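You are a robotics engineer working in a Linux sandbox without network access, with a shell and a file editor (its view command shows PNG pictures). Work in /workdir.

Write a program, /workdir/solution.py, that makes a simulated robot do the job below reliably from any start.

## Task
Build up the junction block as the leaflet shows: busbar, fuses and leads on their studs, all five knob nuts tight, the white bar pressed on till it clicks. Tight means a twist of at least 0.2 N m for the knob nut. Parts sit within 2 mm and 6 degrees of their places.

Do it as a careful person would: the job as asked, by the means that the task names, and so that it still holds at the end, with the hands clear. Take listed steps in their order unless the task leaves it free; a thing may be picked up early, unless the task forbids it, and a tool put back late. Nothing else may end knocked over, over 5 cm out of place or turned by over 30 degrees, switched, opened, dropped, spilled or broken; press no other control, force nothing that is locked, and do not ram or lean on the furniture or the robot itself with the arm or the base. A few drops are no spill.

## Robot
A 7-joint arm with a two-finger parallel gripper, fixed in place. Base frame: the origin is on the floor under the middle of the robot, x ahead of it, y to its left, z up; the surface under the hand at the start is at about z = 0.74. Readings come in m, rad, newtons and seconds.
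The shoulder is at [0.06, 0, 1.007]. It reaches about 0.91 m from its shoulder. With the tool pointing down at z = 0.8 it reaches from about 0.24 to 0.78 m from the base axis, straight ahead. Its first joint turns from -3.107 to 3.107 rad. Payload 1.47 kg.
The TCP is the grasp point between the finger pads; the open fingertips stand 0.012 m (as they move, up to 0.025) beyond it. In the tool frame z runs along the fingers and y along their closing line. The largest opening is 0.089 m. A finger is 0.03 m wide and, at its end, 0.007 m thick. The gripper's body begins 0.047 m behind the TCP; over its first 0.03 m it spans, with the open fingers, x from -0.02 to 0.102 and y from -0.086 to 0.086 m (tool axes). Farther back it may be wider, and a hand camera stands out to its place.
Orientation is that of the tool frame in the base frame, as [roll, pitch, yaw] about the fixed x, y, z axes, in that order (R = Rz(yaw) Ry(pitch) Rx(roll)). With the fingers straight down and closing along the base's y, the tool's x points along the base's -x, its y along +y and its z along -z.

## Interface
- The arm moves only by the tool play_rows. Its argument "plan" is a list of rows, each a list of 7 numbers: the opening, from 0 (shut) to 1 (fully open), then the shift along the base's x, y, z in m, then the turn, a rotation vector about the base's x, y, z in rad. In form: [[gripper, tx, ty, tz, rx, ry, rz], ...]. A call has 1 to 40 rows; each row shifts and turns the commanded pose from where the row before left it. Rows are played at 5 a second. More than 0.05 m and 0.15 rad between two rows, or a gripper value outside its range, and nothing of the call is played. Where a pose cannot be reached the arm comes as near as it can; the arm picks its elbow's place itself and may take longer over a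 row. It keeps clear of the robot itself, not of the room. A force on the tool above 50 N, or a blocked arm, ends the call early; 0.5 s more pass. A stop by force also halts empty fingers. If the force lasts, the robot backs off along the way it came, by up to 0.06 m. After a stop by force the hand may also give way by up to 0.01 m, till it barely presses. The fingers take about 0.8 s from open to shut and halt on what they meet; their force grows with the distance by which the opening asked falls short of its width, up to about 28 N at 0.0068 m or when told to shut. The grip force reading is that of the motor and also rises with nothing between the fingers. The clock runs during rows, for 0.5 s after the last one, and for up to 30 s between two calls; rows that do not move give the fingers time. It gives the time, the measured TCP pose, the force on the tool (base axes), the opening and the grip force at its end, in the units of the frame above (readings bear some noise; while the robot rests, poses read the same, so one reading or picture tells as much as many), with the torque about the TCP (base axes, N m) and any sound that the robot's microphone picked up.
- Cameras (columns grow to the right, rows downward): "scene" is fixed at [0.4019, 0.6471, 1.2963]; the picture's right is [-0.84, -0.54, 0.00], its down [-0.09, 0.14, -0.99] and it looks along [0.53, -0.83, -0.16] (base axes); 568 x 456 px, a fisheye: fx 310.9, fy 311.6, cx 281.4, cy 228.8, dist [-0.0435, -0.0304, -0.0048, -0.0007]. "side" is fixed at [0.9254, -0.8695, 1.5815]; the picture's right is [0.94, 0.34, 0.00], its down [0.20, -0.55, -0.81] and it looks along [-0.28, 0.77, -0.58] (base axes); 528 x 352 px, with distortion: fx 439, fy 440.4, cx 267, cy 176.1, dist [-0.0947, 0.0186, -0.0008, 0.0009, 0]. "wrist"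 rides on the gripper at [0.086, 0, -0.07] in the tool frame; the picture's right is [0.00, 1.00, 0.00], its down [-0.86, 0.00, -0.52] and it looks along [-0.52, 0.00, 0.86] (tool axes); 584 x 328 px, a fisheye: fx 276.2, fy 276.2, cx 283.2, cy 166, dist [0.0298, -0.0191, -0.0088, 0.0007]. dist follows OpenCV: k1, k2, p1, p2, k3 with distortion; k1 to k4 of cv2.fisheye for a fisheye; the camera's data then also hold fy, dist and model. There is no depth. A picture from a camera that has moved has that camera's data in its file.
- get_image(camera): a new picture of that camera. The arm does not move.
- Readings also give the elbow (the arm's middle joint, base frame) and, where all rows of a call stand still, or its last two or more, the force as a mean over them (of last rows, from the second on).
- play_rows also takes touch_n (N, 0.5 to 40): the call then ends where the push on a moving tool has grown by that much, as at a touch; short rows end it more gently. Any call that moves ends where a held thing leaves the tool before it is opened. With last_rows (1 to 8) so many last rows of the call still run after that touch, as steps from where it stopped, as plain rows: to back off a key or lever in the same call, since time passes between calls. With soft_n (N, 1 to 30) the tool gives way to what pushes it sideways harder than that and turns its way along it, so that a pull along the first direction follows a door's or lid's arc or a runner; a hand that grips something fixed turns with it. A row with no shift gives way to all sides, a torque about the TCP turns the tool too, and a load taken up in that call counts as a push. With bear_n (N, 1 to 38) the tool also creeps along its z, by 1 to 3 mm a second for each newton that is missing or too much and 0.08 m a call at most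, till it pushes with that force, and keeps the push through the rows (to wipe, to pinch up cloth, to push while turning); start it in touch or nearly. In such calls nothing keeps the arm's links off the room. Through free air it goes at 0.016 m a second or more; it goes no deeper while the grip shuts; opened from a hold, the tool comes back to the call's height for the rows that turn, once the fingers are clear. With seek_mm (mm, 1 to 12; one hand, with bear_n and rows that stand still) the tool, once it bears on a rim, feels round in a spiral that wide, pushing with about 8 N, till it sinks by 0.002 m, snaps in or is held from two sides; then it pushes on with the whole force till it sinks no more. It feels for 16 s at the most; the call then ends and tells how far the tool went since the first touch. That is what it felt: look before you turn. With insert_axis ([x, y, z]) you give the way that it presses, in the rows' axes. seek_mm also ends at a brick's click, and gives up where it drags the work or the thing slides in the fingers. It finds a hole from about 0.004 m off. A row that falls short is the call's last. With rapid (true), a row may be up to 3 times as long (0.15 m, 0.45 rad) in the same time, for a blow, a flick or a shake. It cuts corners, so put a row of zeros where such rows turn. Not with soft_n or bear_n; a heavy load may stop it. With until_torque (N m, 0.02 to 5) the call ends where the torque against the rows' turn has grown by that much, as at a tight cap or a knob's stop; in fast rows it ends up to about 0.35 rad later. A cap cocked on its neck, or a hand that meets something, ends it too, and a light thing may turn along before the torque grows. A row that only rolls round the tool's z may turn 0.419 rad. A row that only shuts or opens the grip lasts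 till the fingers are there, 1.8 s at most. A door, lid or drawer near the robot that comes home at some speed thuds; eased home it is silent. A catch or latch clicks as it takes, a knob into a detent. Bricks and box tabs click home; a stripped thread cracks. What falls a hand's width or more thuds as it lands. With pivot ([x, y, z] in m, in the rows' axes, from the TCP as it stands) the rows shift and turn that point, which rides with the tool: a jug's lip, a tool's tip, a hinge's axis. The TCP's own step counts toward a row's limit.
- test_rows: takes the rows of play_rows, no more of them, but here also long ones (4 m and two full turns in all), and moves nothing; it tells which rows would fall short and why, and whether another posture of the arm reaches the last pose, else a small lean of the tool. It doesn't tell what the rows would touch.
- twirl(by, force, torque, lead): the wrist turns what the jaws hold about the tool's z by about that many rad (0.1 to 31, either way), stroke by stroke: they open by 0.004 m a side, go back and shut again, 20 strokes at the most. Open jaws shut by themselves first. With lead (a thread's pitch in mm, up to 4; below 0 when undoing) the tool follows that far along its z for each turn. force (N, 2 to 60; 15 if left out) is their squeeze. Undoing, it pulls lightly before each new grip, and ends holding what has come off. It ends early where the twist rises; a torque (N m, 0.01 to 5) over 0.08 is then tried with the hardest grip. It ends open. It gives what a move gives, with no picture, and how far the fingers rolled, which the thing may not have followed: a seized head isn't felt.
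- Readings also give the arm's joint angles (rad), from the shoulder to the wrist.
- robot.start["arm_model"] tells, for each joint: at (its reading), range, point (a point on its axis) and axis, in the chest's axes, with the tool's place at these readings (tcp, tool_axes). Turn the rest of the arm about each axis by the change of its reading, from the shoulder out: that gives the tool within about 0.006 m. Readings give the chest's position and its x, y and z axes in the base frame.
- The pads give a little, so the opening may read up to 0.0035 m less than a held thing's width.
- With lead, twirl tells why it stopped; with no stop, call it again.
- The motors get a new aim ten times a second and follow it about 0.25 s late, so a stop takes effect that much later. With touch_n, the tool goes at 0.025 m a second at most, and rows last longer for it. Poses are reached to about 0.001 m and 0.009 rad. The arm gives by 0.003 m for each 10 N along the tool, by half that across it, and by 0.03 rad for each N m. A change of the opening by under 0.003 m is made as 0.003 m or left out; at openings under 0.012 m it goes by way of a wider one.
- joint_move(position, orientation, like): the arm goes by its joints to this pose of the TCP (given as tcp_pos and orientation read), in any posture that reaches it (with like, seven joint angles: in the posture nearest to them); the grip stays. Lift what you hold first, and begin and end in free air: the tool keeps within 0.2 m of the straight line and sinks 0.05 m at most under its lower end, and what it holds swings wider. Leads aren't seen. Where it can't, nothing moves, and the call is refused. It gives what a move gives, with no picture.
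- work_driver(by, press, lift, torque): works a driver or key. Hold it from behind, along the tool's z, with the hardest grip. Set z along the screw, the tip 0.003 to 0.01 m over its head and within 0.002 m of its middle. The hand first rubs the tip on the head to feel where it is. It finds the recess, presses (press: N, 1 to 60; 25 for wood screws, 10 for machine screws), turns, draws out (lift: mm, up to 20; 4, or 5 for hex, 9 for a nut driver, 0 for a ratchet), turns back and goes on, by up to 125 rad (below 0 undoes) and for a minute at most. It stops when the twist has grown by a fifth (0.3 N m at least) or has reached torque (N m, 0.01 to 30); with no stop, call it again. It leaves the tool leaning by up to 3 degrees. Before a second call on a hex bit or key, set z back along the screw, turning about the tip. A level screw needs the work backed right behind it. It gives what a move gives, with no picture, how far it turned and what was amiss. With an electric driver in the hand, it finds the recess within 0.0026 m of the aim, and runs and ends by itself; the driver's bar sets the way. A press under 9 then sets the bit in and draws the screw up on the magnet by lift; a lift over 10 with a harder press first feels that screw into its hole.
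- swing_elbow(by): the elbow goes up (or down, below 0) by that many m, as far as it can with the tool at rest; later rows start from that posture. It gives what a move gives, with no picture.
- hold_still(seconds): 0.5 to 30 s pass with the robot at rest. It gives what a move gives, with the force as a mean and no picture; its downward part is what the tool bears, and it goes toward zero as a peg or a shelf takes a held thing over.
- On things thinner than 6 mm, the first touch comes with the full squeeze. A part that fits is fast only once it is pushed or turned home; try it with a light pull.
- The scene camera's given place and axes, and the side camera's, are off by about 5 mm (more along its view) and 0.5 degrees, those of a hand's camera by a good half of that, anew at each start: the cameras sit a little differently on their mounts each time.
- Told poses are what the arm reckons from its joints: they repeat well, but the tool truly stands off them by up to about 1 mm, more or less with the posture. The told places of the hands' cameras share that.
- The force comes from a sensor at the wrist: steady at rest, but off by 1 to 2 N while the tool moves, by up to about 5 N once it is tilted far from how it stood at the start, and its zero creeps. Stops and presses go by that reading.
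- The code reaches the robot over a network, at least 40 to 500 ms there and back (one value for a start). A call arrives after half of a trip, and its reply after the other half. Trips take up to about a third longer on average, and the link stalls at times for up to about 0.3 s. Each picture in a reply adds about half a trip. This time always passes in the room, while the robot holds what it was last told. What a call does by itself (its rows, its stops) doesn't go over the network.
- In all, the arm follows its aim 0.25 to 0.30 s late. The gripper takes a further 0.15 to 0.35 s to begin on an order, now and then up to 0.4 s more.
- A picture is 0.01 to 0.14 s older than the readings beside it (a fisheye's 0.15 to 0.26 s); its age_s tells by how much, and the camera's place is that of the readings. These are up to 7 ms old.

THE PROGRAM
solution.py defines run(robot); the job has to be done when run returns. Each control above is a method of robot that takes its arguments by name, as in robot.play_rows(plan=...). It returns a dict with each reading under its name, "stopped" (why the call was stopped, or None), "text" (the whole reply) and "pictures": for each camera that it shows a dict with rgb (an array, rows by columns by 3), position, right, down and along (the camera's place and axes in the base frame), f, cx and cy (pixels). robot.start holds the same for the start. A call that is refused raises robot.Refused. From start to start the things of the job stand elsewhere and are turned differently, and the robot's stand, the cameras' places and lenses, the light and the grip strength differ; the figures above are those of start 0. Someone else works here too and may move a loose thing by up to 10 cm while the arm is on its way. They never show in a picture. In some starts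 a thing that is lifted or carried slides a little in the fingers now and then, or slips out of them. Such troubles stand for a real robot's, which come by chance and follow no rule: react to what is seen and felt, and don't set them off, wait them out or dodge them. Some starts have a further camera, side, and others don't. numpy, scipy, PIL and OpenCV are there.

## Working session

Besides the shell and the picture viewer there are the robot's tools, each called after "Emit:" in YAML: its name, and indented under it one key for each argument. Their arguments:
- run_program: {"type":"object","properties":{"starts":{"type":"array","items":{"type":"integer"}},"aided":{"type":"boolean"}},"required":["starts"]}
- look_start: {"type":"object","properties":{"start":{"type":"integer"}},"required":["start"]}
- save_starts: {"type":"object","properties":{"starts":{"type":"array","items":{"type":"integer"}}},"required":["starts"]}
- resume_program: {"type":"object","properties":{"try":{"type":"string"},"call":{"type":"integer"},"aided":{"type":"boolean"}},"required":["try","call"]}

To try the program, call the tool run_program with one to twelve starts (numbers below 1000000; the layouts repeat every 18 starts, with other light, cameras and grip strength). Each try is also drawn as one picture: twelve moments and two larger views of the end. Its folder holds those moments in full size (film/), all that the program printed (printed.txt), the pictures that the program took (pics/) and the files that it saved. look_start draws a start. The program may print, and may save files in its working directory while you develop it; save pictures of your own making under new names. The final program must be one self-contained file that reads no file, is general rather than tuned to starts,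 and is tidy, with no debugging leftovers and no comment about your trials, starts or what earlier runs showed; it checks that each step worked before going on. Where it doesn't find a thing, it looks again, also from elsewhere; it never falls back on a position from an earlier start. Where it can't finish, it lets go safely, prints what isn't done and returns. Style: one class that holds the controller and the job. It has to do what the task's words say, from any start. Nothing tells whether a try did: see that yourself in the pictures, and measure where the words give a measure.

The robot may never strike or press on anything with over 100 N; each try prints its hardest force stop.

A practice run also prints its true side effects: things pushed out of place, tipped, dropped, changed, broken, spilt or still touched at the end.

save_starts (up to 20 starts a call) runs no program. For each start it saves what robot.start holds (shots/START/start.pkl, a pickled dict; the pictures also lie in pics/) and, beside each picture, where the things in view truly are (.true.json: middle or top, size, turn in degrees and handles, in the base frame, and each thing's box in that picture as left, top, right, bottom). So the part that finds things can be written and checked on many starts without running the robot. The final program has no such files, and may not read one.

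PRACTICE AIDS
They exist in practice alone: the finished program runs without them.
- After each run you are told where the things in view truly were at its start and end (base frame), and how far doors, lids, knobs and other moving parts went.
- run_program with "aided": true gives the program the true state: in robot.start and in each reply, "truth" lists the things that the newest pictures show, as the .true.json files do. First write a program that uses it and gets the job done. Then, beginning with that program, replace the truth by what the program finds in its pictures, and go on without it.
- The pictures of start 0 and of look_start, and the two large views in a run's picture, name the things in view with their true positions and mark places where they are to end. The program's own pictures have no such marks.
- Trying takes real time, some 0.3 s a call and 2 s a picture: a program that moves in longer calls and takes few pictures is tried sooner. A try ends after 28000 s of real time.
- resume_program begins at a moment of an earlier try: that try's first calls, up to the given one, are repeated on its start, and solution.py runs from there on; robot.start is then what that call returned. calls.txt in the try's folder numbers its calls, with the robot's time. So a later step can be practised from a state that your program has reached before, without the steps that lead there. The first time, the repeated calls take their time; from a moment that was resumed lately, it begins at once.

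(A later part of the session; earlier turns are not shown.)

View /workdir/v/side0.png

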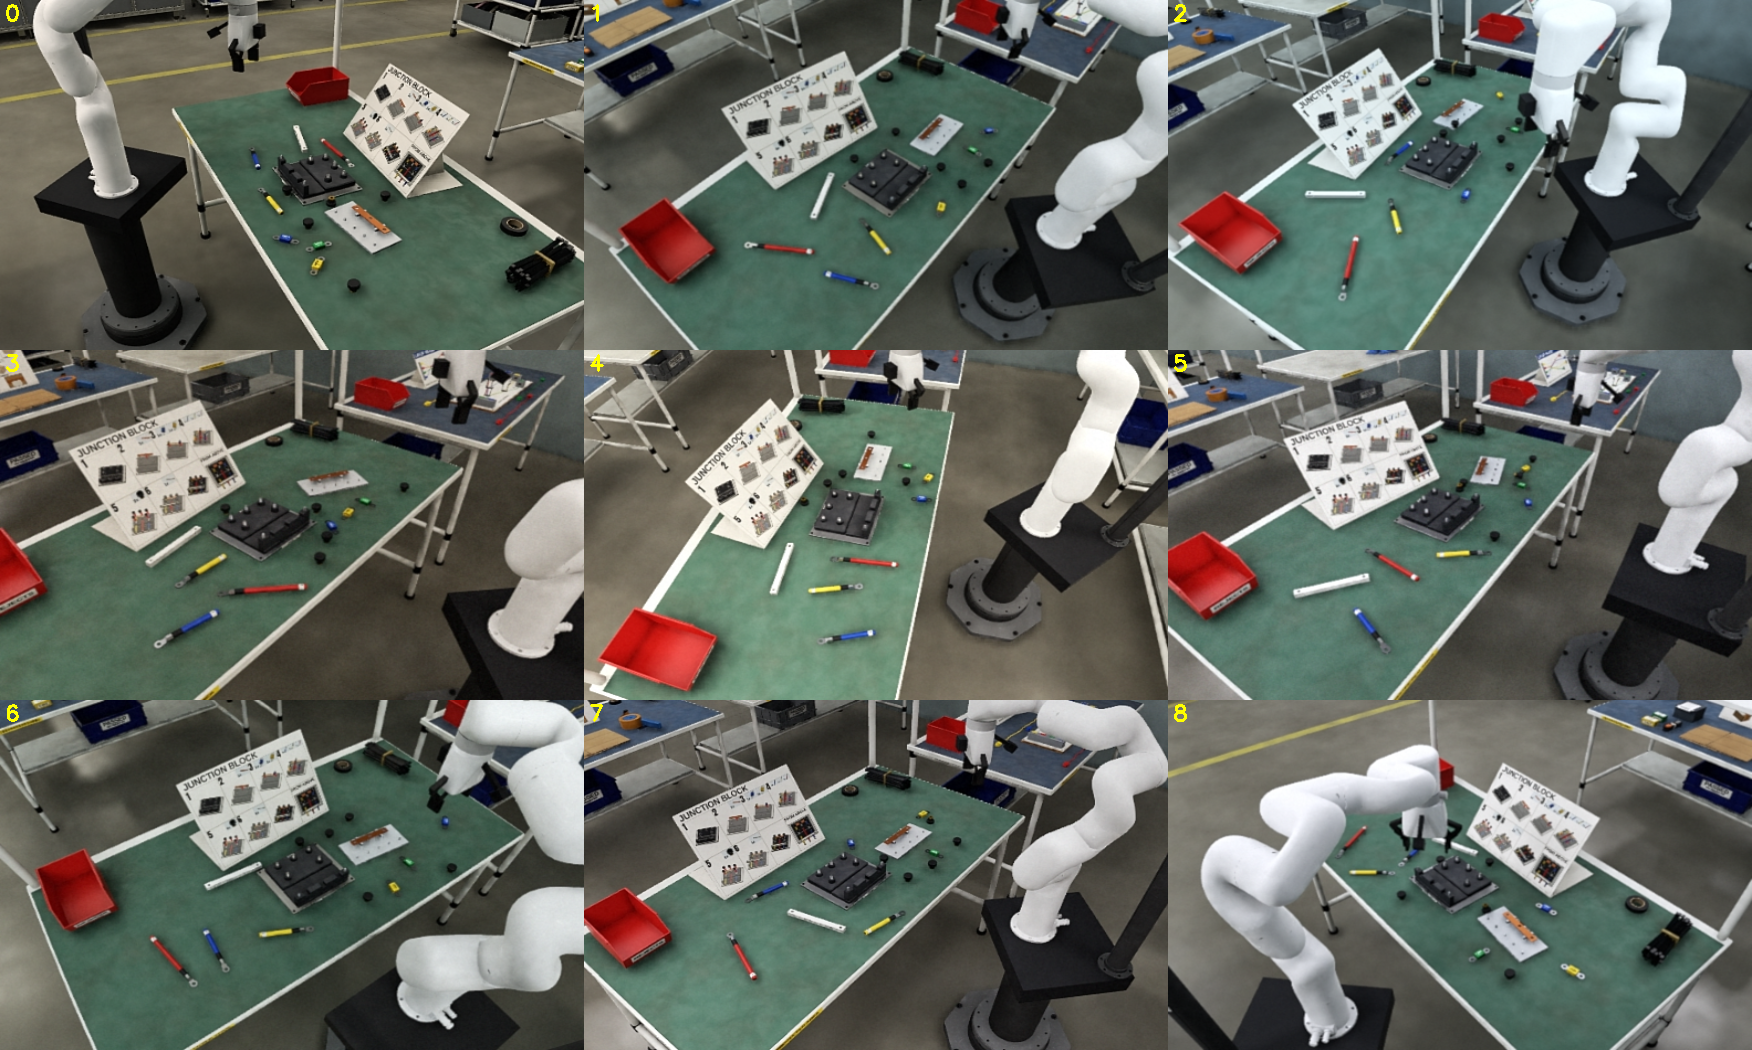

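View /workdir/v/wrist0.png

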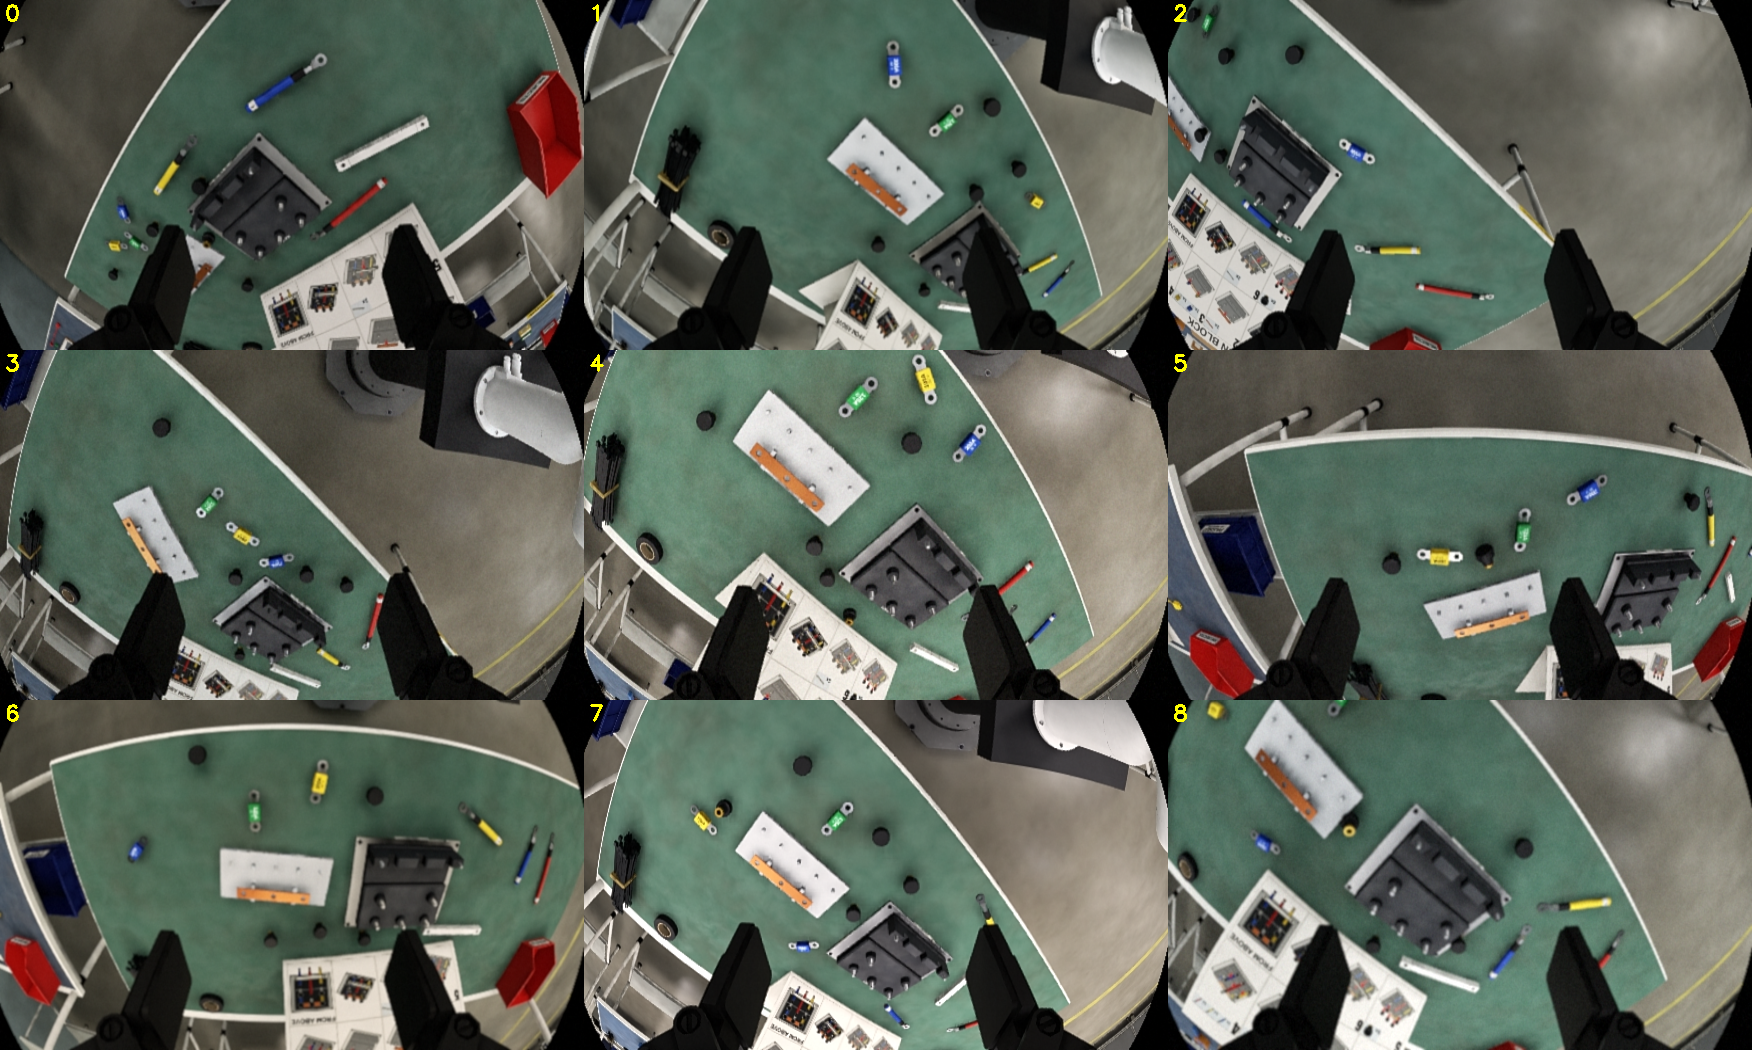

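View /workdir/v/wrist1.png

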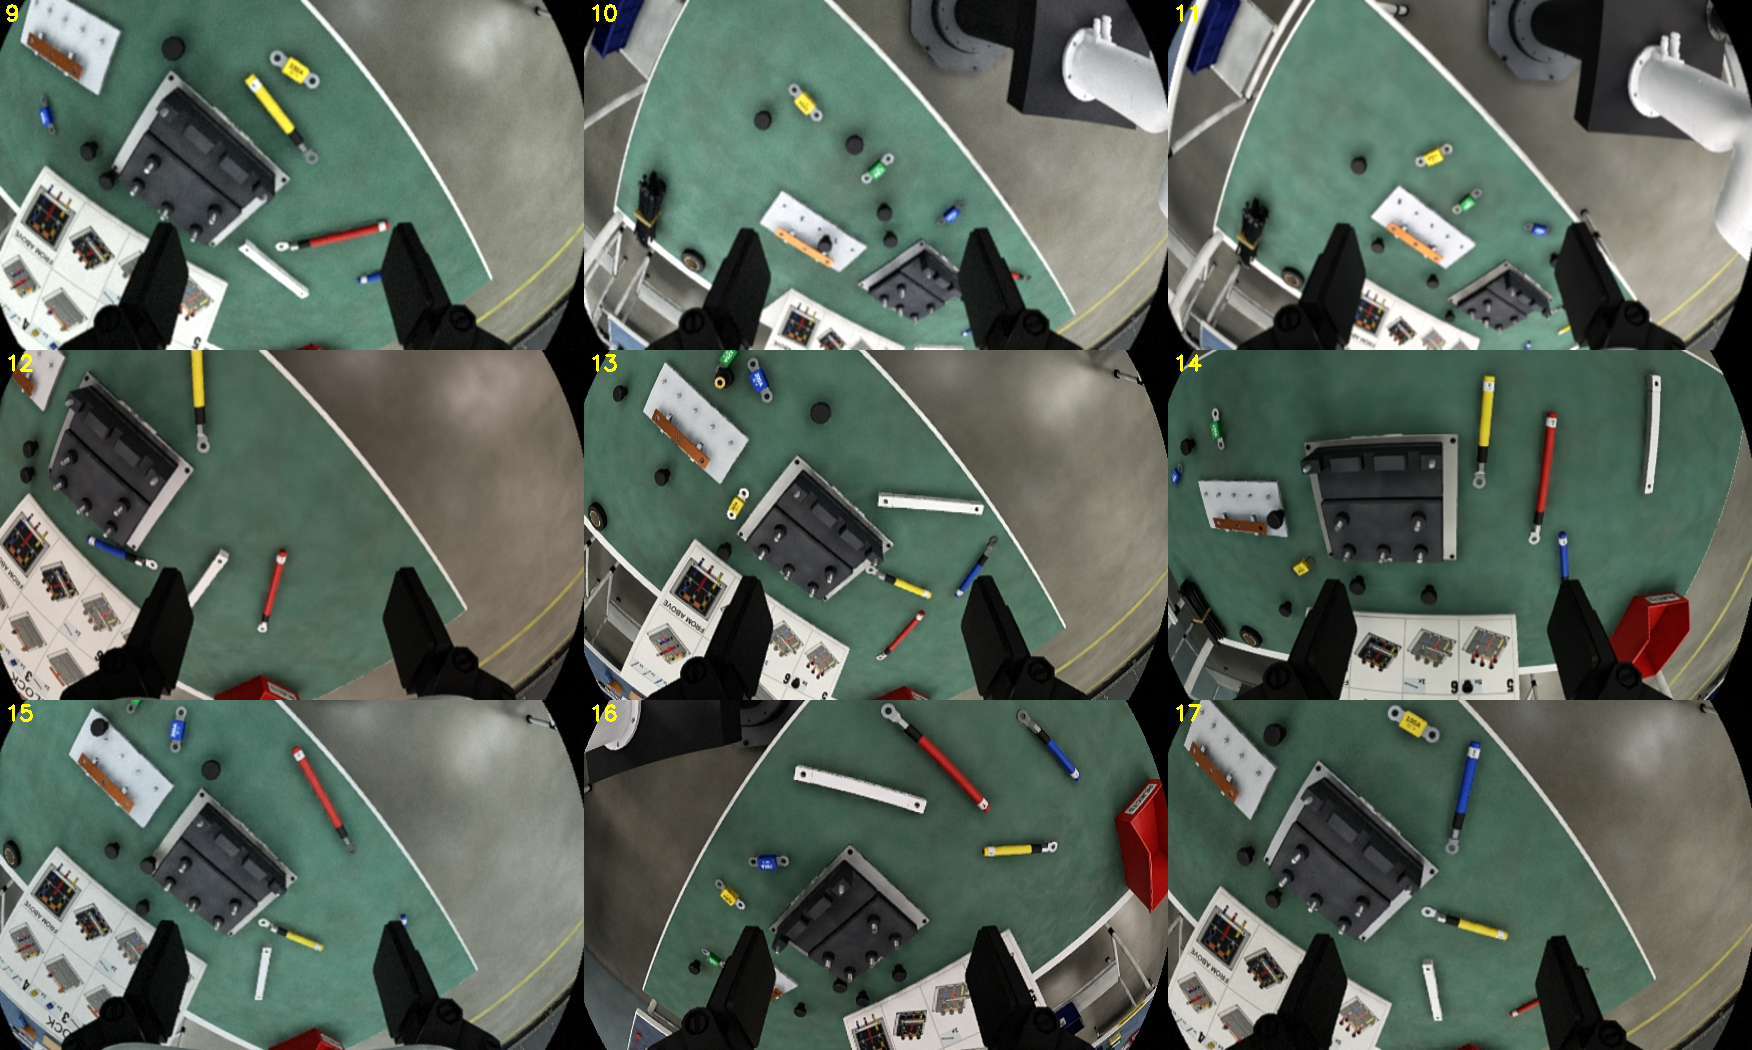

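```bash
cd /workdir; python3 -c "
import json,glob,numpy as np
for s in range(18):
    T={}
    for f in glob.glob(f'shots/{s}/pics/*.true.json'):
        for t in json.load(open(f))['things']:
            T[(t['name'],tuple(t['centre']))]=t
    print(s,len(T),' | '.join('%s %.2f,%.2f r%.2f y%d%s'%(''.join(w[0] for w in k[0].split()),t['centre'][0],t['centre'][1],np.hypot(t['centre'][0]-.06,t['centre'][1]),t['yaw'],' T%d'%t['tilt'] if t['tilt'] else '') for k,t in sorted(T.items())), set(t['foot_top_z'][0] for t in T.values()))
"
```

```text
0 12 bbl 0.37,0.29 r0.43 y33 | bsf 0.61,-0.06 r0.55 y-90 | cb 0.79,0.08 r0.73 y-38 | kn 0.54,0.14 r0.50 y129 | kn 0.64,0.01 r0.58 y-21 | kn 0.67,0.13 r0.62 y2 T180 | kn 0.80,0.20 r0.77 y24 | kn 0.81,-0.17 r0.77 y135 | rbl 0.60,0.41 r0.68 y-133 | wcb 0.46,0.46 r0.61 y-61 | ybl 0.51,0.09 r0.46 y47 | ysf 0.71,-0.12 r0.66 y-3 {0.758, 0.74}
1 14 bbl 0.65,0.09 r0.60 y69 | bsf 0.14,-0.43 r0.44 y-85 | cb 0.34,-0.45 r0.53 y-133 | gsf 0.23,-0.34 r0.38 y-135 | kn 0.20,-0.27 r0.30 y169 | kn 0.30,-0.19 r0.31 y-67 | kn 0.35,-0.27 r0.39 y-134 | kn 0.47,-0.45 r0.60 y-177 | kn 0.61,-0.33 r0.65 y172 | nb 0.33,-0.43 r0.51 y-133 | rbl 0.84,-0.02 r0.78 y-102 | wcb 0.72,-0.20 r0.69 y71 | ybl 0.58,-0.04 r0.52 y-152 | ysf 0.38,-0.12 r0.34 y156 {0.758, 0.74}
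2 12 bbl 0.65,-0.32 r0.67 y-48 | bsf 0.49,-0.06 r0.43 y-33 | cb 0.41,-0.52 r0.63 y-141 | kn 0.20,-0.38 r0.40 y106 | kn 0.30,-0.29 r0.37 y38 | kn 0.32,-0.14 r0.30 y140 | kn 0.43,-0.41 r0.55 y-85 | kn 0.48,-0.38 r0.56 y12 | rbl 0.84,0.11 r0.79 y-16 | wcb 0.86,-0.17 r0.82 y164 | ybl 0.70,-0.04 r0.65 y-178 | ysf 0.19,-0.59 r0.61 y-2 {0.758, 0.74, 0.748}
3 13 bbl 0.72,-0.07 r0.66 y-55 | bsf 0.38,-0.40 r0.51 y-166 | cb 0.34,-0.66 r0.72 y-162 | gsf 0.26,-0.52 r0.55 y-135 | kn 0.13,-0.58 r0.58 y25 | kn 0.40,-0.34 r0.48 y-133 | kn 0.41,-0.48 r0.59 y106 | kn 0.43,-0.26 r0.45 y-175 | kn 0.66,-0.50 r0.78 y56 | rbl 0.57,-0.17 r0.53 y-89 | wcb 0.78,-0.35 r0.80 y-127 | ybl 0.70,-0.25 r0.69 y-47 | ysf 0.32,-0.46 r0.53 y144 {0.758, 0.74}
4 14 bbl 0.77,0.02 r0.71 y-111 | bsf 0.32,-0.28 r0.38 y53 | cb 0.37,-0.55 r0.63 y-135 | gsf 0.26,-0.45 r0.49 y-135 | kn 0.27,-0.67 r0.70 y-169 | kn 0.32,-0.37 r0.45 y-141 | kn 0.48,-0.52 r0.67 y-79 | kn 0.55,-0.50 r0.70 y-158 | kn 0.65,-0.47 r0.75 y-134 T180 | nb 0.35,-0.53 r0.60 y-135 | rbl 0.61,-0.16 r0.57 y-129 | wcb 0.81,-0.26 r0.80 y-130 | ybl 0.72,-0.12 r0.67 y66 | ysf 0.24,-0.35 r0.40 y112 {0.758, 0.74}
5 14 bbl 0.56,0.59 r0.78 y71 | bsf 0.49,-0.04 r0.43 y-145 | cb 0.72,-0.16 r0.68 y-71 | gsf 0.55,-0.13 r0.51 y-90 | kn 0.49,0.17 r0.46 y-5 | kn 0.59,-0.18 r0.56 y110 T90 | kn 0.59,-0.32 r0.62 y12 | kn 0.71,0.00 r0.65 y75 T180 | kn 0.72,-0.03 r0.66 y173 | nb 0.70,-0.17 r0.66 y-71 | rbl 0.66,0.41 r0.73 y-97 | wcb 0.73,0.55 r0.86 y52 | ybl 0.53,0.27 r0.54 y127 | ysf 0.59,-0.25 r0.59 y176 {0.758, 0.74, 0.736}
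6 14 bbl 0.46,0.34 r0.52 y84 | bsf 0.46,-0.51 r0.65 y42 | cb 0.55,-0.25 r0.55 y-96 | gsf 0.40,-0.28 r0.44 y-90 | kn 0.31,-0.36 r0.44 y-172 | kn 0.37,-0.09 r0.32 y-73 | kn 0.63,-0.16 r0.59 y-132 | kn 0.65,-0.26 r0.65 y81 | kn 0.65,-0.06 r0.60 y130 | nb 0.52,-0.25 r0.52 y-96 | rbl 0.50,0.44 r0.62 y98 | wcb 0.65,0.17 r0.62 y85 | ybl 0.41,0.15 r0.38 y154 | ysf 0.35,-0.18 r0.34 y79 {0.758, 0.74}
7 14 bbl 0.80,-0.24 r0.77 y-60 | bsf 0.53,-0.46 r0.66 y6 | cb 0.37,-0.48 r0.57 y-135 | gsf 0.26,-0.38 r0.43 y-135 | kn 0.17,-0.42 r0.44 y-44 | kn 0.23,-0.57 r0.60 y-98 T180 | kn 0.28,-0.30 r0.38 y166 | kn 0.37,-0.25 r0.40 y-73 | kn 0.43,-0.35 r0.51 y15 | nb 0.35,-0.46 r0.54 y-135 | rbl 0.85,0.01 r0.79 y-155 | wcb 0.65,-0.09 r0.60 y148 | ybl 0.46,-0.07 r0.41 y123 | ysf 0.25,-0.62 r0.65 y-51 {0.758, 0.74}
8 14 bbl 0.73,-0.08 r0.67 y65 | bsf 0.50,-0.52 r0.68 y146 | cb 0.41,-0.44 r0.56 y-141 | gsf 0.30,-0.34 r0.41 y-135 | kn 0.23,-0.42 r0.45 y165 | kn 0.47,-0.35 r0.54 y12 T158 | kn 0.51,-0.09 r0.45 y93 | kn 0.68,-0.18 r0.65 y-106 | kn 0.69,-0.34 r0.72 y-119 | nb 0.39,-0.42 r0.54 y-141 | rbl 0.78,0.14 r0.73 y74 | wcb 0.79,-0.22 r0.76 y-117 | ybl 0.62,0.03 r0.56 y-174 | ysf 0.26,-0.59 r0.62 y-35 {0.758, 0.74, 0.748, 0.738}
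9 14 bbl 0.77,0.08 r0.72 y14 | bsf 0.45,-0.53 r0.66 y92 | cb 0.36,-0.47 r0.56 y-125 | gsf 0.26,-0.38 r0.43 y-135 | kn 0.15,-0.38 r0.39 y-86 | kn 0.23,-0.42 r0.45 y98 | kn 0.39,-0.27 r0.42 y94 | kn 0.51,-0.44 r0.63 y136 | kn 0.56,-0.42 r0.66 y150 | nb 0.34,-0.46 r0.54 y-125 | rbl 0.68,-0.06 r0.62 y-166 | wcb 0.75,-0.15 r0.71 y-140 | ybl 0.48,-0.14 r0.45 y-52 | ysf 0.42,-0.13 r0.38 y-32 {0.758, 0.74}
10 14 bbl 0.76,-0.05 r0.70 y48 | bsf 0.35,-0.23 r0.37 y49 | cb 0.42,-0.52 r0.63 y-130 | gsf 0.26,-0.38 r0.43 y-135 | kn 0.17,-0.55 r0.56 y43 | kn 0.21,-0.41 r0.44 y58 | kn 0.34,-0.36 r0.46 y-107 | kn 0.40,-0.35 r0.49 y-157 | kn 0.41,-0.47 r0.58 y154 | nb 0.40,-0.50 r0.60 y-130 | rbl 0.54,-0.05 r0.48 y-24 | wcb 0.89,-0.16 r0.84 y-106 | ybl 0.84,0.06 r0.78 y44 | ysf 0.15,-0.49 r0.49 y129 {0.758, 0.74, 0.748}
11 14 bbl 0.90,-0.11 r0.85 y-87 | bsf 0.36,-0.19 r0.36 y-16 | cb 0.38,-0.44 r0.55 y-133 | gsf 0.30,-0.34 r0.41 y-135 | kn 0.22,-0.53 r0.55 y-6 | kn 0.40,-0.52 r0.62 y-84 | kn 0.44,-0.14 r0.41 y-57 | kn 0.50,-0.41 r0.60 y-108 | kn 0.64,-0.37 r0.69 y160 | nb 0.36,-0.42 r0.52 y-133 | rbl 0.61,-0.01 r0.55 y-135 | wcb 0.91,0.08 r0.85 y126 | ybl 0.74,0.02 r0.68 y46 | ysf 0.21,-0.40 r0.42 y26 {0.758, 0.74}
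12 12 bbl 0.63,-0.37 r0.68 y-22 | bsf 0.27,-0.26 r0.33 y-149 | cb 0.29,-0.52 r0.57 y-134 | kn 0.21,-0.67 r0.69 y-14 | kn 0.26,-0.36 r0.42 y-163 | kn 0.33,-0.62 r0.67 y-48 | kn 0.43,-0.51 r0.63 y97 | kn 0.47,-0.54 r0.68 y-144 | rbl 0.72,-0.10 r0.67 y-103 | wcb 0.70,-0.23 r0.68 y-38 | ybl 0.40,-0.18 r0.39 y-91 | ysf 0.08,-0.64 r0.64 y-96 {0.758, 0.74}
13 14 bbl 0.69,0.11 r0.64 y68 | bsf 0.37,-0.26 r0.41 y-69 | cb 0.44,-0.41 r0.56 y-135 | gsf 0.33,-0.30 r0.41 y-136 | kn 0.34,-0.54 r0.61 y125 | kn 0.36,-0.31 r0.44 y-83 T165 | kn 0.42,-0.17 r0.40 y70 | kn 0.50,-0.47 r0.64 y104 | kn 0.65,-0.37 r0.69 y53 | nb 0.42,-0.39 r0.53 y-135 | rbl 0.89,-0.03 r0.83 y-117 | wcb 0.56,-0.00 r0.50 y86 | ybl 0.72,-0.04 r0.66 y153 | ysf 0.56,-0.33 r0.60 y48 {0.758, 0.74, 0.739}
14 12 bbl 0.60,0.55 r0.77 y-73 | bsf 0.41,-0.20 r0.40 y-149 | cb 0.51,-0.03 r0.45 y-95 | kn 0.36,-0.12 r0.32 y-154 | kn 0.50,0.07 r0.44 y151 | kn 0.63,0.19 r0.60 y62 | kn 0.64,0.31 r0.66 y70 | kn 0.70,0.01 r0.64 y44 | rbl 0.46,0.48 r0.62 y-89 | wcb 0.37,0.65 r0.72 y10 | ybl 0.39,0.39 r0.51 y-93 | ysf 0.60,0.08 r0.55 y-151 {0.758, 0.74, 0.748}
15 14 bbl 0.72,0.04 r0.66 y-74 | bsf 0.33,-0.39 r0.47 y75 | cb 0.39,-0.52 r0.62 y-137 | gsf 0.26,-0.45 r0.49 y-135 | kn 0.30,-0.51 r0.57 y22 | kn 0.39,-0.33 r0.47 y-92 | kn 0.51,-0.54 r0.70 y-93 | kn 0.53,-0.46 r0.66 y116 | kn 0.62,-0.51 r0.76 y24 | nb 0.37,-0.50 r0.59 y-137 | rbl 0.44,-0.16 r0.41 y-57 | wcb 0.81,-0.27 r0.79 y-9 | ybl 0.69,-0.21 r0.67 y152 | ysf 0.19,-0.54 r0.56 y-93 {0.758, 0.74, 0.748}
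16 12 bbl 0.15,0.68 r0.69 y150 | bsf 0.33,0.26 r0.38 y-179 | cb 0.66,0.17 r0.62 y-52 | kn 0.55,0.47 r0.69 y163 | kn 0.57,0.03 r0.51 y155 | kn 0.58,0.36 r0.63 y121 | kn 0.63,0.40 r0.70 y129 | kn 0.69,0.26 r0.68 y91 | rbl 0.19,0.51 r0.53 y141 | wcb 0.23,0.41 r0.44 y-105 | ybl 0.31,0.66 r0.71 y5 | ysf 0.39,0.18 r0.38 y128 {0.758, 0.74, 0.748}
17 14 bbl 0.47,-0.03 r0.41 y-102 | bsf 0.29,-0.25 r0.34 y-164 | cb 0.39,-0.40 r0.52 y-136 | gsf 0.26,-0.30 r0.36 y-135 | kn 0.21,-0.44 r0.46 y-21 | kn 0.27,-0.48 r0.53 y-170 | kn 0.37,-0.27 r0.41 y33 | kn 0.53,-0.37 r0.60 y-12 | kn 0.61,-0.34 r0.64 y77 | nb 0.38,-0.38 r0.50 y-136 | rbl 0.85,0.17 r0.80 y40 | wcb 0.83,-0.08 r0.77 y5 | ybl 0.66,-0.02 r0.60 y160 | ysf 0.38,-0.09 r0.33 y-32 {0.758, 0.74}
```

Emit:
look_start:
  start: 5

```text
t: 0.0
tcp_pos: [0.4309, -0.23, 1.006]
orientation: [-3.141, 0.0, 3.142]
ft_force: [0.0, 0.0, 0.0]
ft_torque: [0.0, 0.0, 0.0]
grip_width: 0.0887
grasp_force: 0.0
joint angles: [-0.644, -0.133, 0.084, 2.073, 0.012, 1.201, 2.578]
elbow: [0.0731, -0.0039, 1.3039]
chest position: [-0.0001, -0.0001, 1.007]
chest axes: [[1.0, -0.0002, 0.0], [0.0002, 1.0, 0.0], [0.0, 0.0, 1.0]]
pictures: runs/002_start5/pics/000_scene.png, runs/002_start5/pics/000_wrist.png, runs/002_start5/pics/000_side.png
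```

```bash
cd /workdir; python3 -c "
import json,glob,numpy as np
for s in [5,8,13,10]:
    T={}
    for f in glob.glob(f'shots/{s}/pics/*.true.json'):
        J=json.load(open(f))
        for t in J['things']:
            T[(t['name'],tuple(t['centre']))]=t
    print(s,[k for k in J])
    for k,t in sorted(T.items()):
        if s==5 or 'nut' in k[0]: print({a:b for a,b in t.items() if a!='box'})
for s in range(18): print(s,sorted(x.split('/')[-1] for x in glob.glob(f'shots/{s}/pics/*.png')))
"
```

```text
5 ['time_s', 'things']
{'name': 'blue battery lead', 'centre': [0.559, 0.594, 0.746], 'size': [0.018, 0.144, 0.013], 'yaw': 71.0, 'tilt': 0, 'foot_top_z': [0.74, 0.753]}
{'name': 'blue strip fuse', 'centre': [0.487, -0.041, 0.747], 'size': [0.019, 0.068, 0.014], 'yaw': -145.0, 'tilt': 0, 'foot_top_z': [0.74, 0.754]}
{'name': 'copper busbar', 'centre': [0.723, -0.162, 0.759], 'size': [0.134, 0.02, 0.003], 'yaw': -71.0, 'tilt': 0, 'foot_top_z': [0.758, 0.761]}
{'name': 'green strip fuse', 'centre': [0.55, -0.13, 0.747], 'size': [0.019, 0.068, 0.014], 'yaw': -90.0, 'tilt': 0, 'foot_top_z': [0.74, 0.754]}
{'name': 'knob nut', 'centre': [0.489, 0.175, 0.754], 'size': [0.027, 0.027, 0.028], 'yaw': -5.0, 'tilt': 0, 'foot_top_z': [0.74, 0.767]}
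{'name': 'knob nut', 'centre': [0.587, -0.182, 0.753], 'size': [0.027, 0.027, 0.028], 'yaw': 110.0, 'tilt': 90, 'foot_top_z': [0.736, 0.77]}
{'name': 'knob nut', 'centre': [0.595, -0.321, 0.754], 'size': [0.027, 0.027, 0.028], 'yaw': 12.0, 'tilt': 0, 'foot_top_z': [0.74, 0.767]}
{'name': 'knob nut', 'centre': [0.712, 0.002, 0.754], 'size': [0.027, 0.027, 0.028], 'yaw': 75.0, 'tilt': 180, 'foot_top_z': [0.74, 0.767]}
{'name': 'knob nut', 'centre': [0.717, -0.03, 0.754], 'size': [0.027, 0.027, 0.028], 'yaw': 173.0, 'tilt': 0, 'foot_top_z': [0.74, 0.767]}
{'name': 'nut board', 'centre': [0.698, -0.171, 0.749], 'size': [0.2, 0.095, 0.018], 'yaw': -71.0, 'tilt': 0, 'foot_top_z': [0.74, 0.758]}
{'name': 'red battery lead', 'centre': [0.664, 0.405, 0.746], 'size': [0.018, 0.195, 0.013], 'yaw': -97.0, 'tilt': 0, 'foot_top_z': [0.74, 0.753]}
{'name': 'white clamp bar', 'centre': [0.728, 0.545, 0.747], 'size': [0.176, 0.016, 0.014], 'yaw': 52.0, 'tilt': 0, 'foot_top_z': [0.74, 0.754]}
{'name': 'yellow battery lead', 'centre': [0.525, 0.272, 0.746], 'size': [0.018, 0.144, 0.013], 'yaw': 127.0, 'tilt': 0, 'foot_top_z': [0.74, 0.753]}
{'name': 'yellow strip fuse', 'centre': [0.591, -0.25, 0.747], 'size': [0.019, 0.068, 0.014], 'yaw': 176.0, 'tilt': 0, 'foot_top_z': [0.74, 0.754]}
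8 ['time_s', 'things']
{'name': 'knob nut', 'centre': [0.229, -0.422, 0.754], 'size': [0.027, 0.027, 0.028], 'yaw': 165.0, 'tilt': 0, 'foot_top_z': [0.74, 0.767]}
{'name': 'knob nut', 'centre': [0.473, -0.346, 0.757], 'size': [0.027, 0.027, 0.028], 'yaw': 12.0, 'tilt': 158, 'foot_top_z': [0.738, 0.777]}
{'name': 'knob nut', 'centre': [0.506, -0.09, 0.754], 'size': [0.027, 0.027, 0.028], 'yaw': 93.0, 'tilt': 0, 'foot_top_z': [0.74, 0.767]}
{'name': 'knob nut', 'centre': [0.682, -0.185, 0.762], 'size': [0.027, 0.027, 0.028], 'yaw': -106.0, 'tilt': 0, 'foot_top_z': [0.748, 0.776]}
{'name': 'knob nut', 'centre': [0.695, -0.343, 0.754], 'size': [0.027, 0.027, 0.028], 'yaw': -119.0, 'tilt': 0, 'foot_top_z': [0.74, 0.767]}
{'name': 'nut board', 'centre': [0.388, -0.423, 0.749], 'size': [0.2, 0.095, 0.018], 'yaw': -141.0, 'tilt': 0, 'foot_top_z': [0.74, 0.758]}
13 ['time_s', 'things']
{'name': 'knob nut', 'centre': [0.336, -0.543, 0.754], 'size': [0.027, 0.027, 0.028], 'yaw': 125.0, 'tilt': 0, 'foot_top_z': [0.74, 0.767]}
{'name': 'knob nut', 'centre': [0.364, -0.313, 0.756], 'size': [0.027, 0.027, 0.028], 'yaw': -83.0, 'tilt': 165, 'foot_top_z': [0.739, 0.774]}
{'name': 'knob nut', 'centre': [0.423, -0.17, 0.754], 'size': [0.027, 0.027, 0.028], 'yaw': 70.0, 'tilt': 0, 'foot_top_z': [0.74, 0.767]}
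{'name': 'knob nut', 'centre': [0.498, -0.469, 0.754], 'size': [0.027, 0.027, 0.028], 'yaw': 104.0, 'tilt': 0, 'foot_top_z': [0.74, 0.767]}
{'name': 'knob nut', 'centre': [0.645, -0.373, 0.754], 'size': [0.027, 0.027, 0.028], 'yaw': 53.0, 'tilt': 0, 'foot_top_z': [0.74, 0.767]}
{'name': 'nut board', 'centre': [0.419, -0.391, 0.749], 'size': [0.2, 0.095, 0.018], 'yaw': -135.0, 'tilt': 0, 'foot_top_z': [0.74, 0.758]}
10 ['time_s', 'things']
{'name': 'knob nut', 'centre': [0.171, -0.553, 0.754], 'size': [0.027, 0.027, 0.028], 'yaw': 43.0, 'tilt': 0, 'foot_top_z': [0.74, 0.767]}
{'name': 'knob nut', 'centre': [0.213, -0.411, 0.754], 'size': [0.027, 0.027, 0.028], 'yaw': 58.0, 'tilt': 0, 'foot_top_z': [0.74, 0.767]}
{'name': 'knob nut', 'centre': [0.338, -0.361, 0.754], 'size': [0.027, 0.027, 0.028], 'yaw': -107.0, 'tilt': 0, 'foot_top_z': [0.74, 0.767]}
{'name': 'knob nut', 'centre': [0.401, -0.347, 0.754], 'size': [0.027, 0.027, 0.028], 'yaw': -157.0, 'tilt': 0, 'foot_top_z': [0.74, 0.767]}
{'name': 'knob nut', 'centre': [0.405, -0.472, 0.762], 'size': [0.027, 0.027, 0.028], 'yaw': 154.0, 'tilt': 0, 'foot_top_z': [0.748, 0.775]}
{'name': 'nut board', 'centre': [0.402, -0.499, 0.749], 'size': [0.2, 0.095, 0.018], 'yaw': -130.0, 'tilt': 0, 'foot_top_z': [0.74, 0.758]}
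0 ['000_scene.png', '000_side.png', '000_wrist.png']
1 ['000_scene.png', '000_side.png', '000_wrist.png']
2 ['000_scene.png', '000_side.png', '000_wrist.png']
3 ['000_scene.png', '000_side.png', '000_wrist.png']
4 ['000_scene.png', '000_side.png', '000_wrist.png']
5 ['000_scene.png', '000_side.png', '000_wrist.png']
6 ['000_scene.png', '000_side.png', '000_wrist.png']
7 ['000_scene.png', '000_side.png', '000_wrist.png']
8 ['000_scene.png', '000_side.png', '000_wrist.png']
9 ['000_scene.png', '000_side.png', '000_wrist.png']
10 ['000_scene.png', '000_side.png', '000_wrist.png']
11 ['000_scene.png', '000_side.png', '000_wrist.png']
12 ['000_scene.png', '000_side.png', '000_wrist.png']
13 ['000_scene.png', '000_side.png', '000_wrist.png']
14 ['000_scene.png', '000_side.png', '000_wrist.png']
15 ['000_scene.png', '000_side.png', '000_wrist.png']
16 ['000_scene.png', '000_side.png', '000_wrist.png']
17 ['000_scene.png', '000_side.png', '000_wrist.png']
```

View /workdir/runs/002_start5/pics/000_wrist.png

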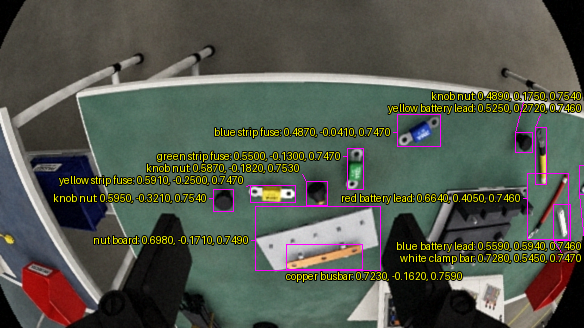

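```bash
cd /workdir; python3 -c "
import cv2
a=cv2.imread('shots/3/pics/000_side.png')[40:220,50:260]
b=cv2.imread('shots/8/pics/000_wrist.png')[130:328,0:260]
import numpy as np
a=cv2.resize(a,None,fx=4,fy=4,interpolation=cv2.INTER_CUBIC)
b=cv2.resize(b[::-1,::-1],(int(260*720/198),720),interpolation=cv2.INTER_CUBIC)
cv2.imwrite('v/a.png',np.hstack([a,b]))"
```

```text
(no output)
```

View /workdir/v/a.png

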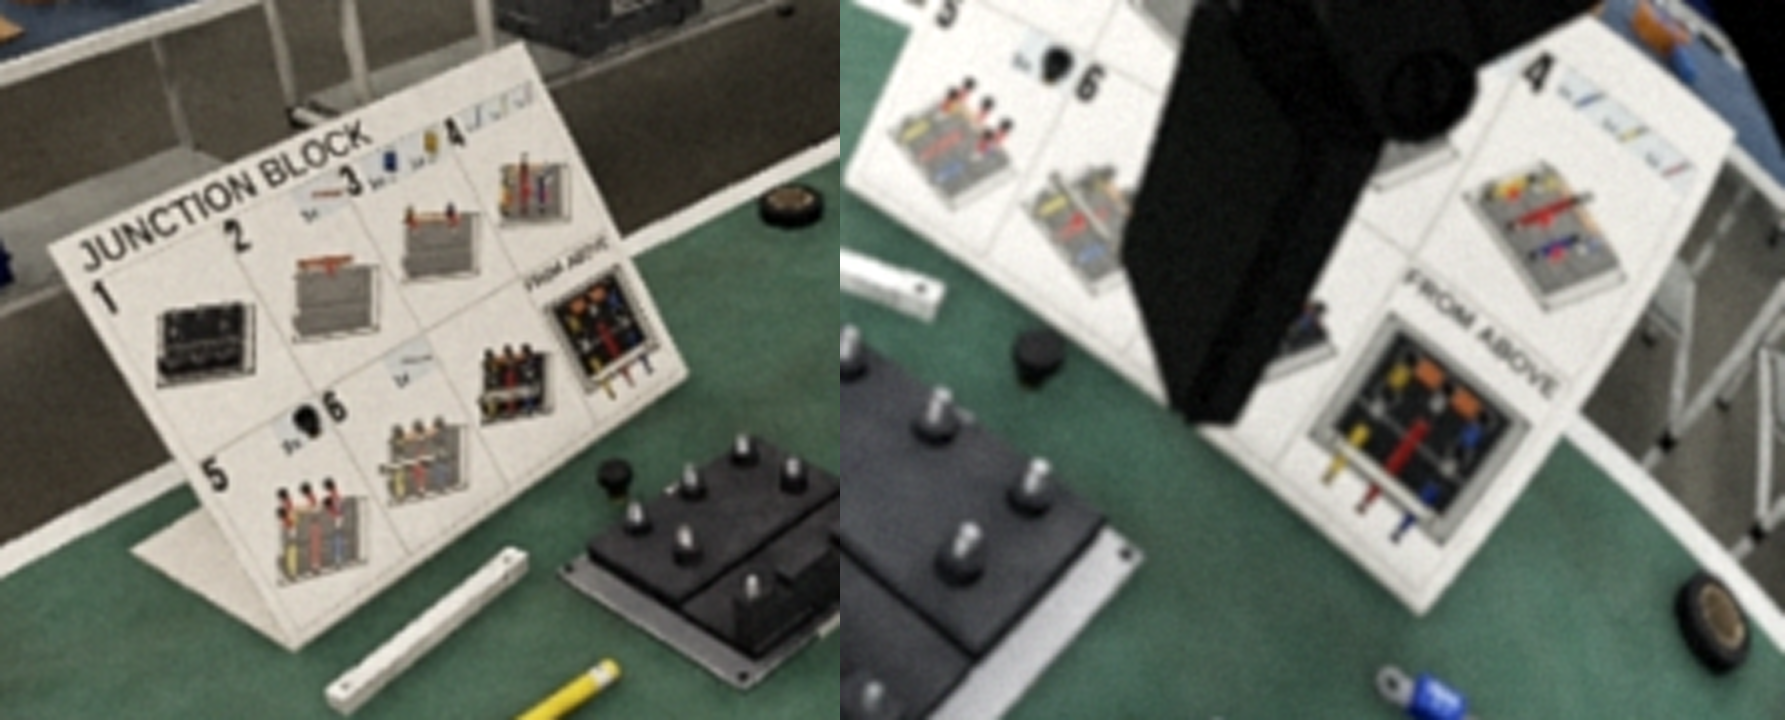

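```bash
cd /workdir; mkdir -p dev; cat > dev/base.py <<'EOF'
import pickle, time
import numpy as np, cv2
from scipy.spatial.transform import Rotation as Rot

def rz(a):
    c,s=np.cos(a),np.sin(a); return np.array([[c,-s,0],[s,c,0],[0,0,1.]])
def down(heading, tilt=0.0):
    """tool down; camera looks toward heading; tilt>0 points fingers toward heading"""
    return rz(heading)@Rot.from_rotvec([0,-tilt,0]).as_matrix()@np.diag([-1.,1,-1])
class Cam:
    def __init__(s,p):
        s.p=p; s.rgb=p.get('rgb'); s.pos=np.array(p['position'],float)
        s.R=np.array([p['right'],p['down'],p['along']],float)
        s.fx=p['f']; s.fy=p.get('fy',p['f']); s.cx=p['cx']; s.cy=p['cy']; s.k=np.array(p.get('dist',[0]*5),float); s.model=p.get('model')
    def proj(s,P):
        P=np.asarray(P,float); q=(P-s.pos)@s.R.T
        if s.model=='fisheye':
            r=np.hypot(q[...,0],q[...,1])+1e-12; t=np.arctan2(r,q[...,2]); t2=t*t
            d=t*(1+t2*(s.k[0]+t2*(s.k[1]+t2*(s.k[2]+t2*s.k[3]))))/r
            return np.stack([s.fx*q[...,0]*d+s.cx,s.fy*q[...,1]*d+s.cy],-1)
        x=q[...,0]/q[...,2];y=q[...,1]/q[...,2];r2=x*x+y*y;k=s.k
        d=1+r2*(k[0]+r2*(k[1]+r2*k[4]))
        return np.stack([s.fx*(x*d+2*k[2]*x*y+k[3]*(r2+2*x*x))+s.cx,s.fy*(y*d+k[2]*(r2+2*y*y)+2*k[3]*x*y)+s.cy],-1)
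    def ray(s,uv):
        uv=np.asarray(uv,float); x=(uv[...,0]-s.cx)/s.fx; y=(uv[...,1]-s.cy)/s.fy
        if s.model=='fisheye':
            d=np.hypot(x,y)+1e-12; t=d.copy()
            for _ in range(12):
                t2=t*t; t=d/(1+t2*(s.k[0]+t2*(s.k[1]+t2*(s.k[2]+t2*s.k[3]))))
            q=np.stack([np.sin(t)*x/d,np.sin(t)*y/d,np.cos(t)],-1)
        else:
            u,v=x.copy(),y.copy();k=s.k
            for _ in range(12):
                r2=u*u+v*v;d=1+r2*(k[0]+r2*(k[1]+r2*k[4]))
                u,v=(x-2*k[2]*u*v-k[3]*(r2+2*u*u))/d,(y-k[2]*(r2+2*v*v)-2*k[3]*u*v)/d
            q=np.stack([u,v,np.ones_like(u)],-1); q/=np.linalg.norm(q,axis=-1,keepdims=True)
        return q@s.R
    def hit(s,uv,z):
        d=s.ray(uv); return s.pos+d*((z-s.pos[2])/d[...,2:3])
    def plane(s,o,ex,ey,w,h,res):
        u,v=np.meshgrid((np.arange(w)-(w-1)/2)*res,(np.arange(h)-(h-1)/2)*res)
        P=np.asarray(o)+u[...,None]*np.asarray(ex)+v[...,None]*np.asarray(ey)
        m=s.proj(P).astype(np.float32)
        return cv2.remap(s.rgb,m[...,0],m[...,1],cv2.INTER_CUBIC)
class Arm:
    def __init__(s,robot):
        s.r=robot; s.last=robot.start; s.sync(); s.g=1.0; s.log=[]
    def sync(s):
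        s.p=np.array(s.last['tcp_pos']); s.R=Rot.from_euler('xyz',s.last['orientation']).as_matrix()
    def call(s,name,**k):
        r=getattr(s.r,name)(**k)
        if 'tcp_pos' in r: s.last=r
        return r
    def move(s,p=None,R=None,g=None,v=0.04,w=0.14,still=0,**k):
        p=s.p if p is None else np.array(p,float); R=s.R if R is None else R
        if g is not None: s.g=g
        d=p-s.p; rv=Rot.from_matrix(R@s.R.T).as_rotvec()
        n=max(1,int(np.ceil(max(np.linalg.norm(d)/v,np.linalg.norm(rv)/w))))
        rows=[[s.g,*(d/n),*(rv/n)] for _ in range(n)]+[[s.g,0,0,0,0,0,0]]*still
        rows=[[float(x) for x in r] for r in rows]
        for i in range(0,len(rows),40):
            r=s.call('play_rows',plan=rows[i:i+40],**k)
            if r['stopped']: print('stopped',r['stopped']); s.sync(); return r
        s.p,s.R=p,R
        return r
    def look(s,tag='',cam='wrist'):
        r=s.r.get_image(camera=cam)
        s.log.append(dict(tag=tag,pic=r['pictures'][cam],state={k:v for k,v in s.last.items() if k not in('pictures',)},truth=r.get('truth')))
        return Cam(r['pictures'][cam])
    def save(s,name='log.pkl'):
        pickle.dump(s.log,open(name,'wb'))
EOF
cat > dev/t1.py <<'EOF'
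import sys; sys.path.insert(0,'/workdir/dev')
from base import *
d=pickle.load(open('shots/6/start.pkl','rb'))
ims=[]
for c in ['wrist','side']:
    C=Cam(d['pictures'][c])
    im=C.plane([0.6,0,0.74],[0,-1,0],[-1,0,0],1500,800,0.001)[:,:,::-1].copy()
    for x in np.arange(0.3,1.0,0.1):
        cv2.line(im,(0,int(400-(x-.6)*1000)),(1500,int(400-(x-.6)*1000)),(255,255,0),1); cv2.putText(im,'%.1f'%x,(0,int(400-(x-.6)*1000)),0,.5,(0,0,255))
    for y in np.arange(-0.7,.7,0.1):
        cv2.line(im,(int(750-y*1000),0),(int(750-y*1000),800),(255,255,0),1); cv2.putText(im,'%.1f'%y,(int(750-y*1000),15),0,.5,(0,0,255))
    ims.append(im)
cv2.imwrite('v/a.png',ims[1])
C=Cam(d['pictures']['side']);W=Cam(d['pictures']['wrist'])
EOF
python3 dev/t1.py
```

```text
(no output)
```

View /workdir/v/a.png

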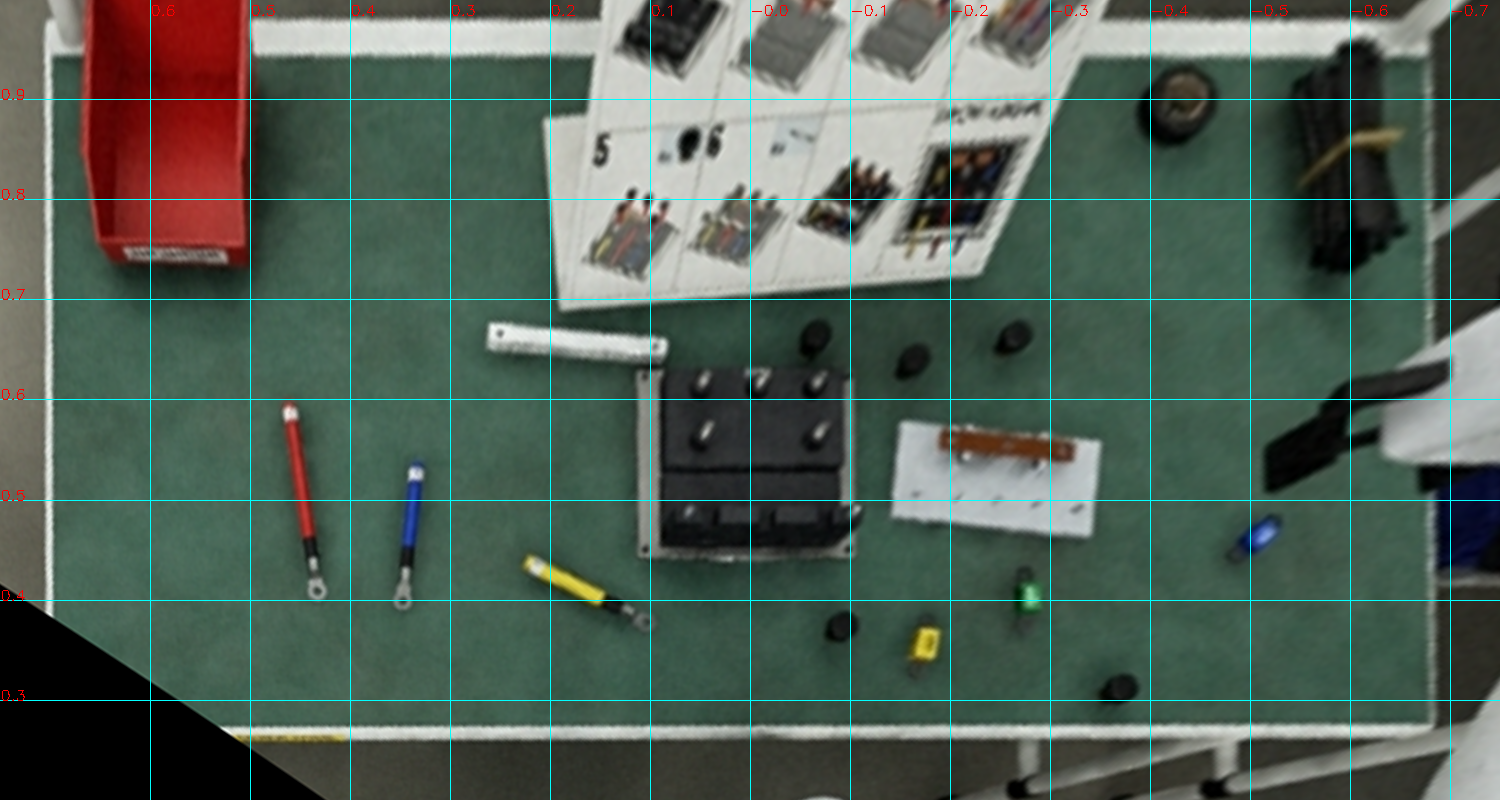

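```bash
cd /workdir; cat > dev/mk.sh <<'EOF'
#!/bin/bash
cat /workdir/dev/base.py "$@" > /workdir/solution.py
EOF
chmod +x dev/mk.sh; cat > dev/e1.py <<'EOF'
def run(robot):
    A=Arm(robot)
    def view(target,dist,heading,tilt,tag):
        R=down(heading,tilt)
        al=R@np.array([-0.52,0,0.855])
        cam=np.array(target)-al*dist
        p=cam-R@np.array([0.086,0,-0.07])
        t=time.time()
        r=A.move(p,R,still=2)
        print(tag,p.round(3),r['tcp_pos'],r['t'],list(r['pictures']) if 'pictures' in r else None,r['stopped'])
        A.look(tag)
        return r
    r=view([0.8,-0.02,0.86],0.33,0,0.4,'leaf')
    print(r['text'],r.keys())
    for z,x in [(0.91,0.83),(0.79,0.745)]:
        for y in [0.11,-0.01,-0.13]:
            view([x,y,z],0.185,0,0.35 if z>.8 else 0.1,'leaf')
    view([0.535,0,0.76],0.30,0,-0.3,'block')
    view([0.535,0,0.76],0.22,0,-0.3,'block')
    view([0.585,0,0.77],0.17,0,0.0,'block')
    view([0.48,0,0.77],0.17,0,0.0,'block')
    view([0.48,0,0.77],0.2,0,0.5,'block')
    view([0.535,0,0.77],0.22,1.57,0.2,'block')
    view([0.535,0,0.77],0.22,-1.57,0.2,'block')
    view([0.52,-0.25,0.75],0.18,0,0,'board')
    view([0.52,-0.25,0.75],0.2,0,0.5,'board')
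    view([0.39,-0.13,0.75],0.16,0,0,'nut')
    view([0.37,-0.1,0.75],0.17,-0.5,0.6,'nut')
    view([0.41,0.15,0.75],0.16,0,0,'lead')
    view([0.41,0.15,0.75],0.18,0.5,0.6,'lead')
    view([0.65,0.17,0.75],0.17,0,0,'bar')
    A.save()
EOF
dev/mk.sh dev/e1.py
```

```text
(no output)
```

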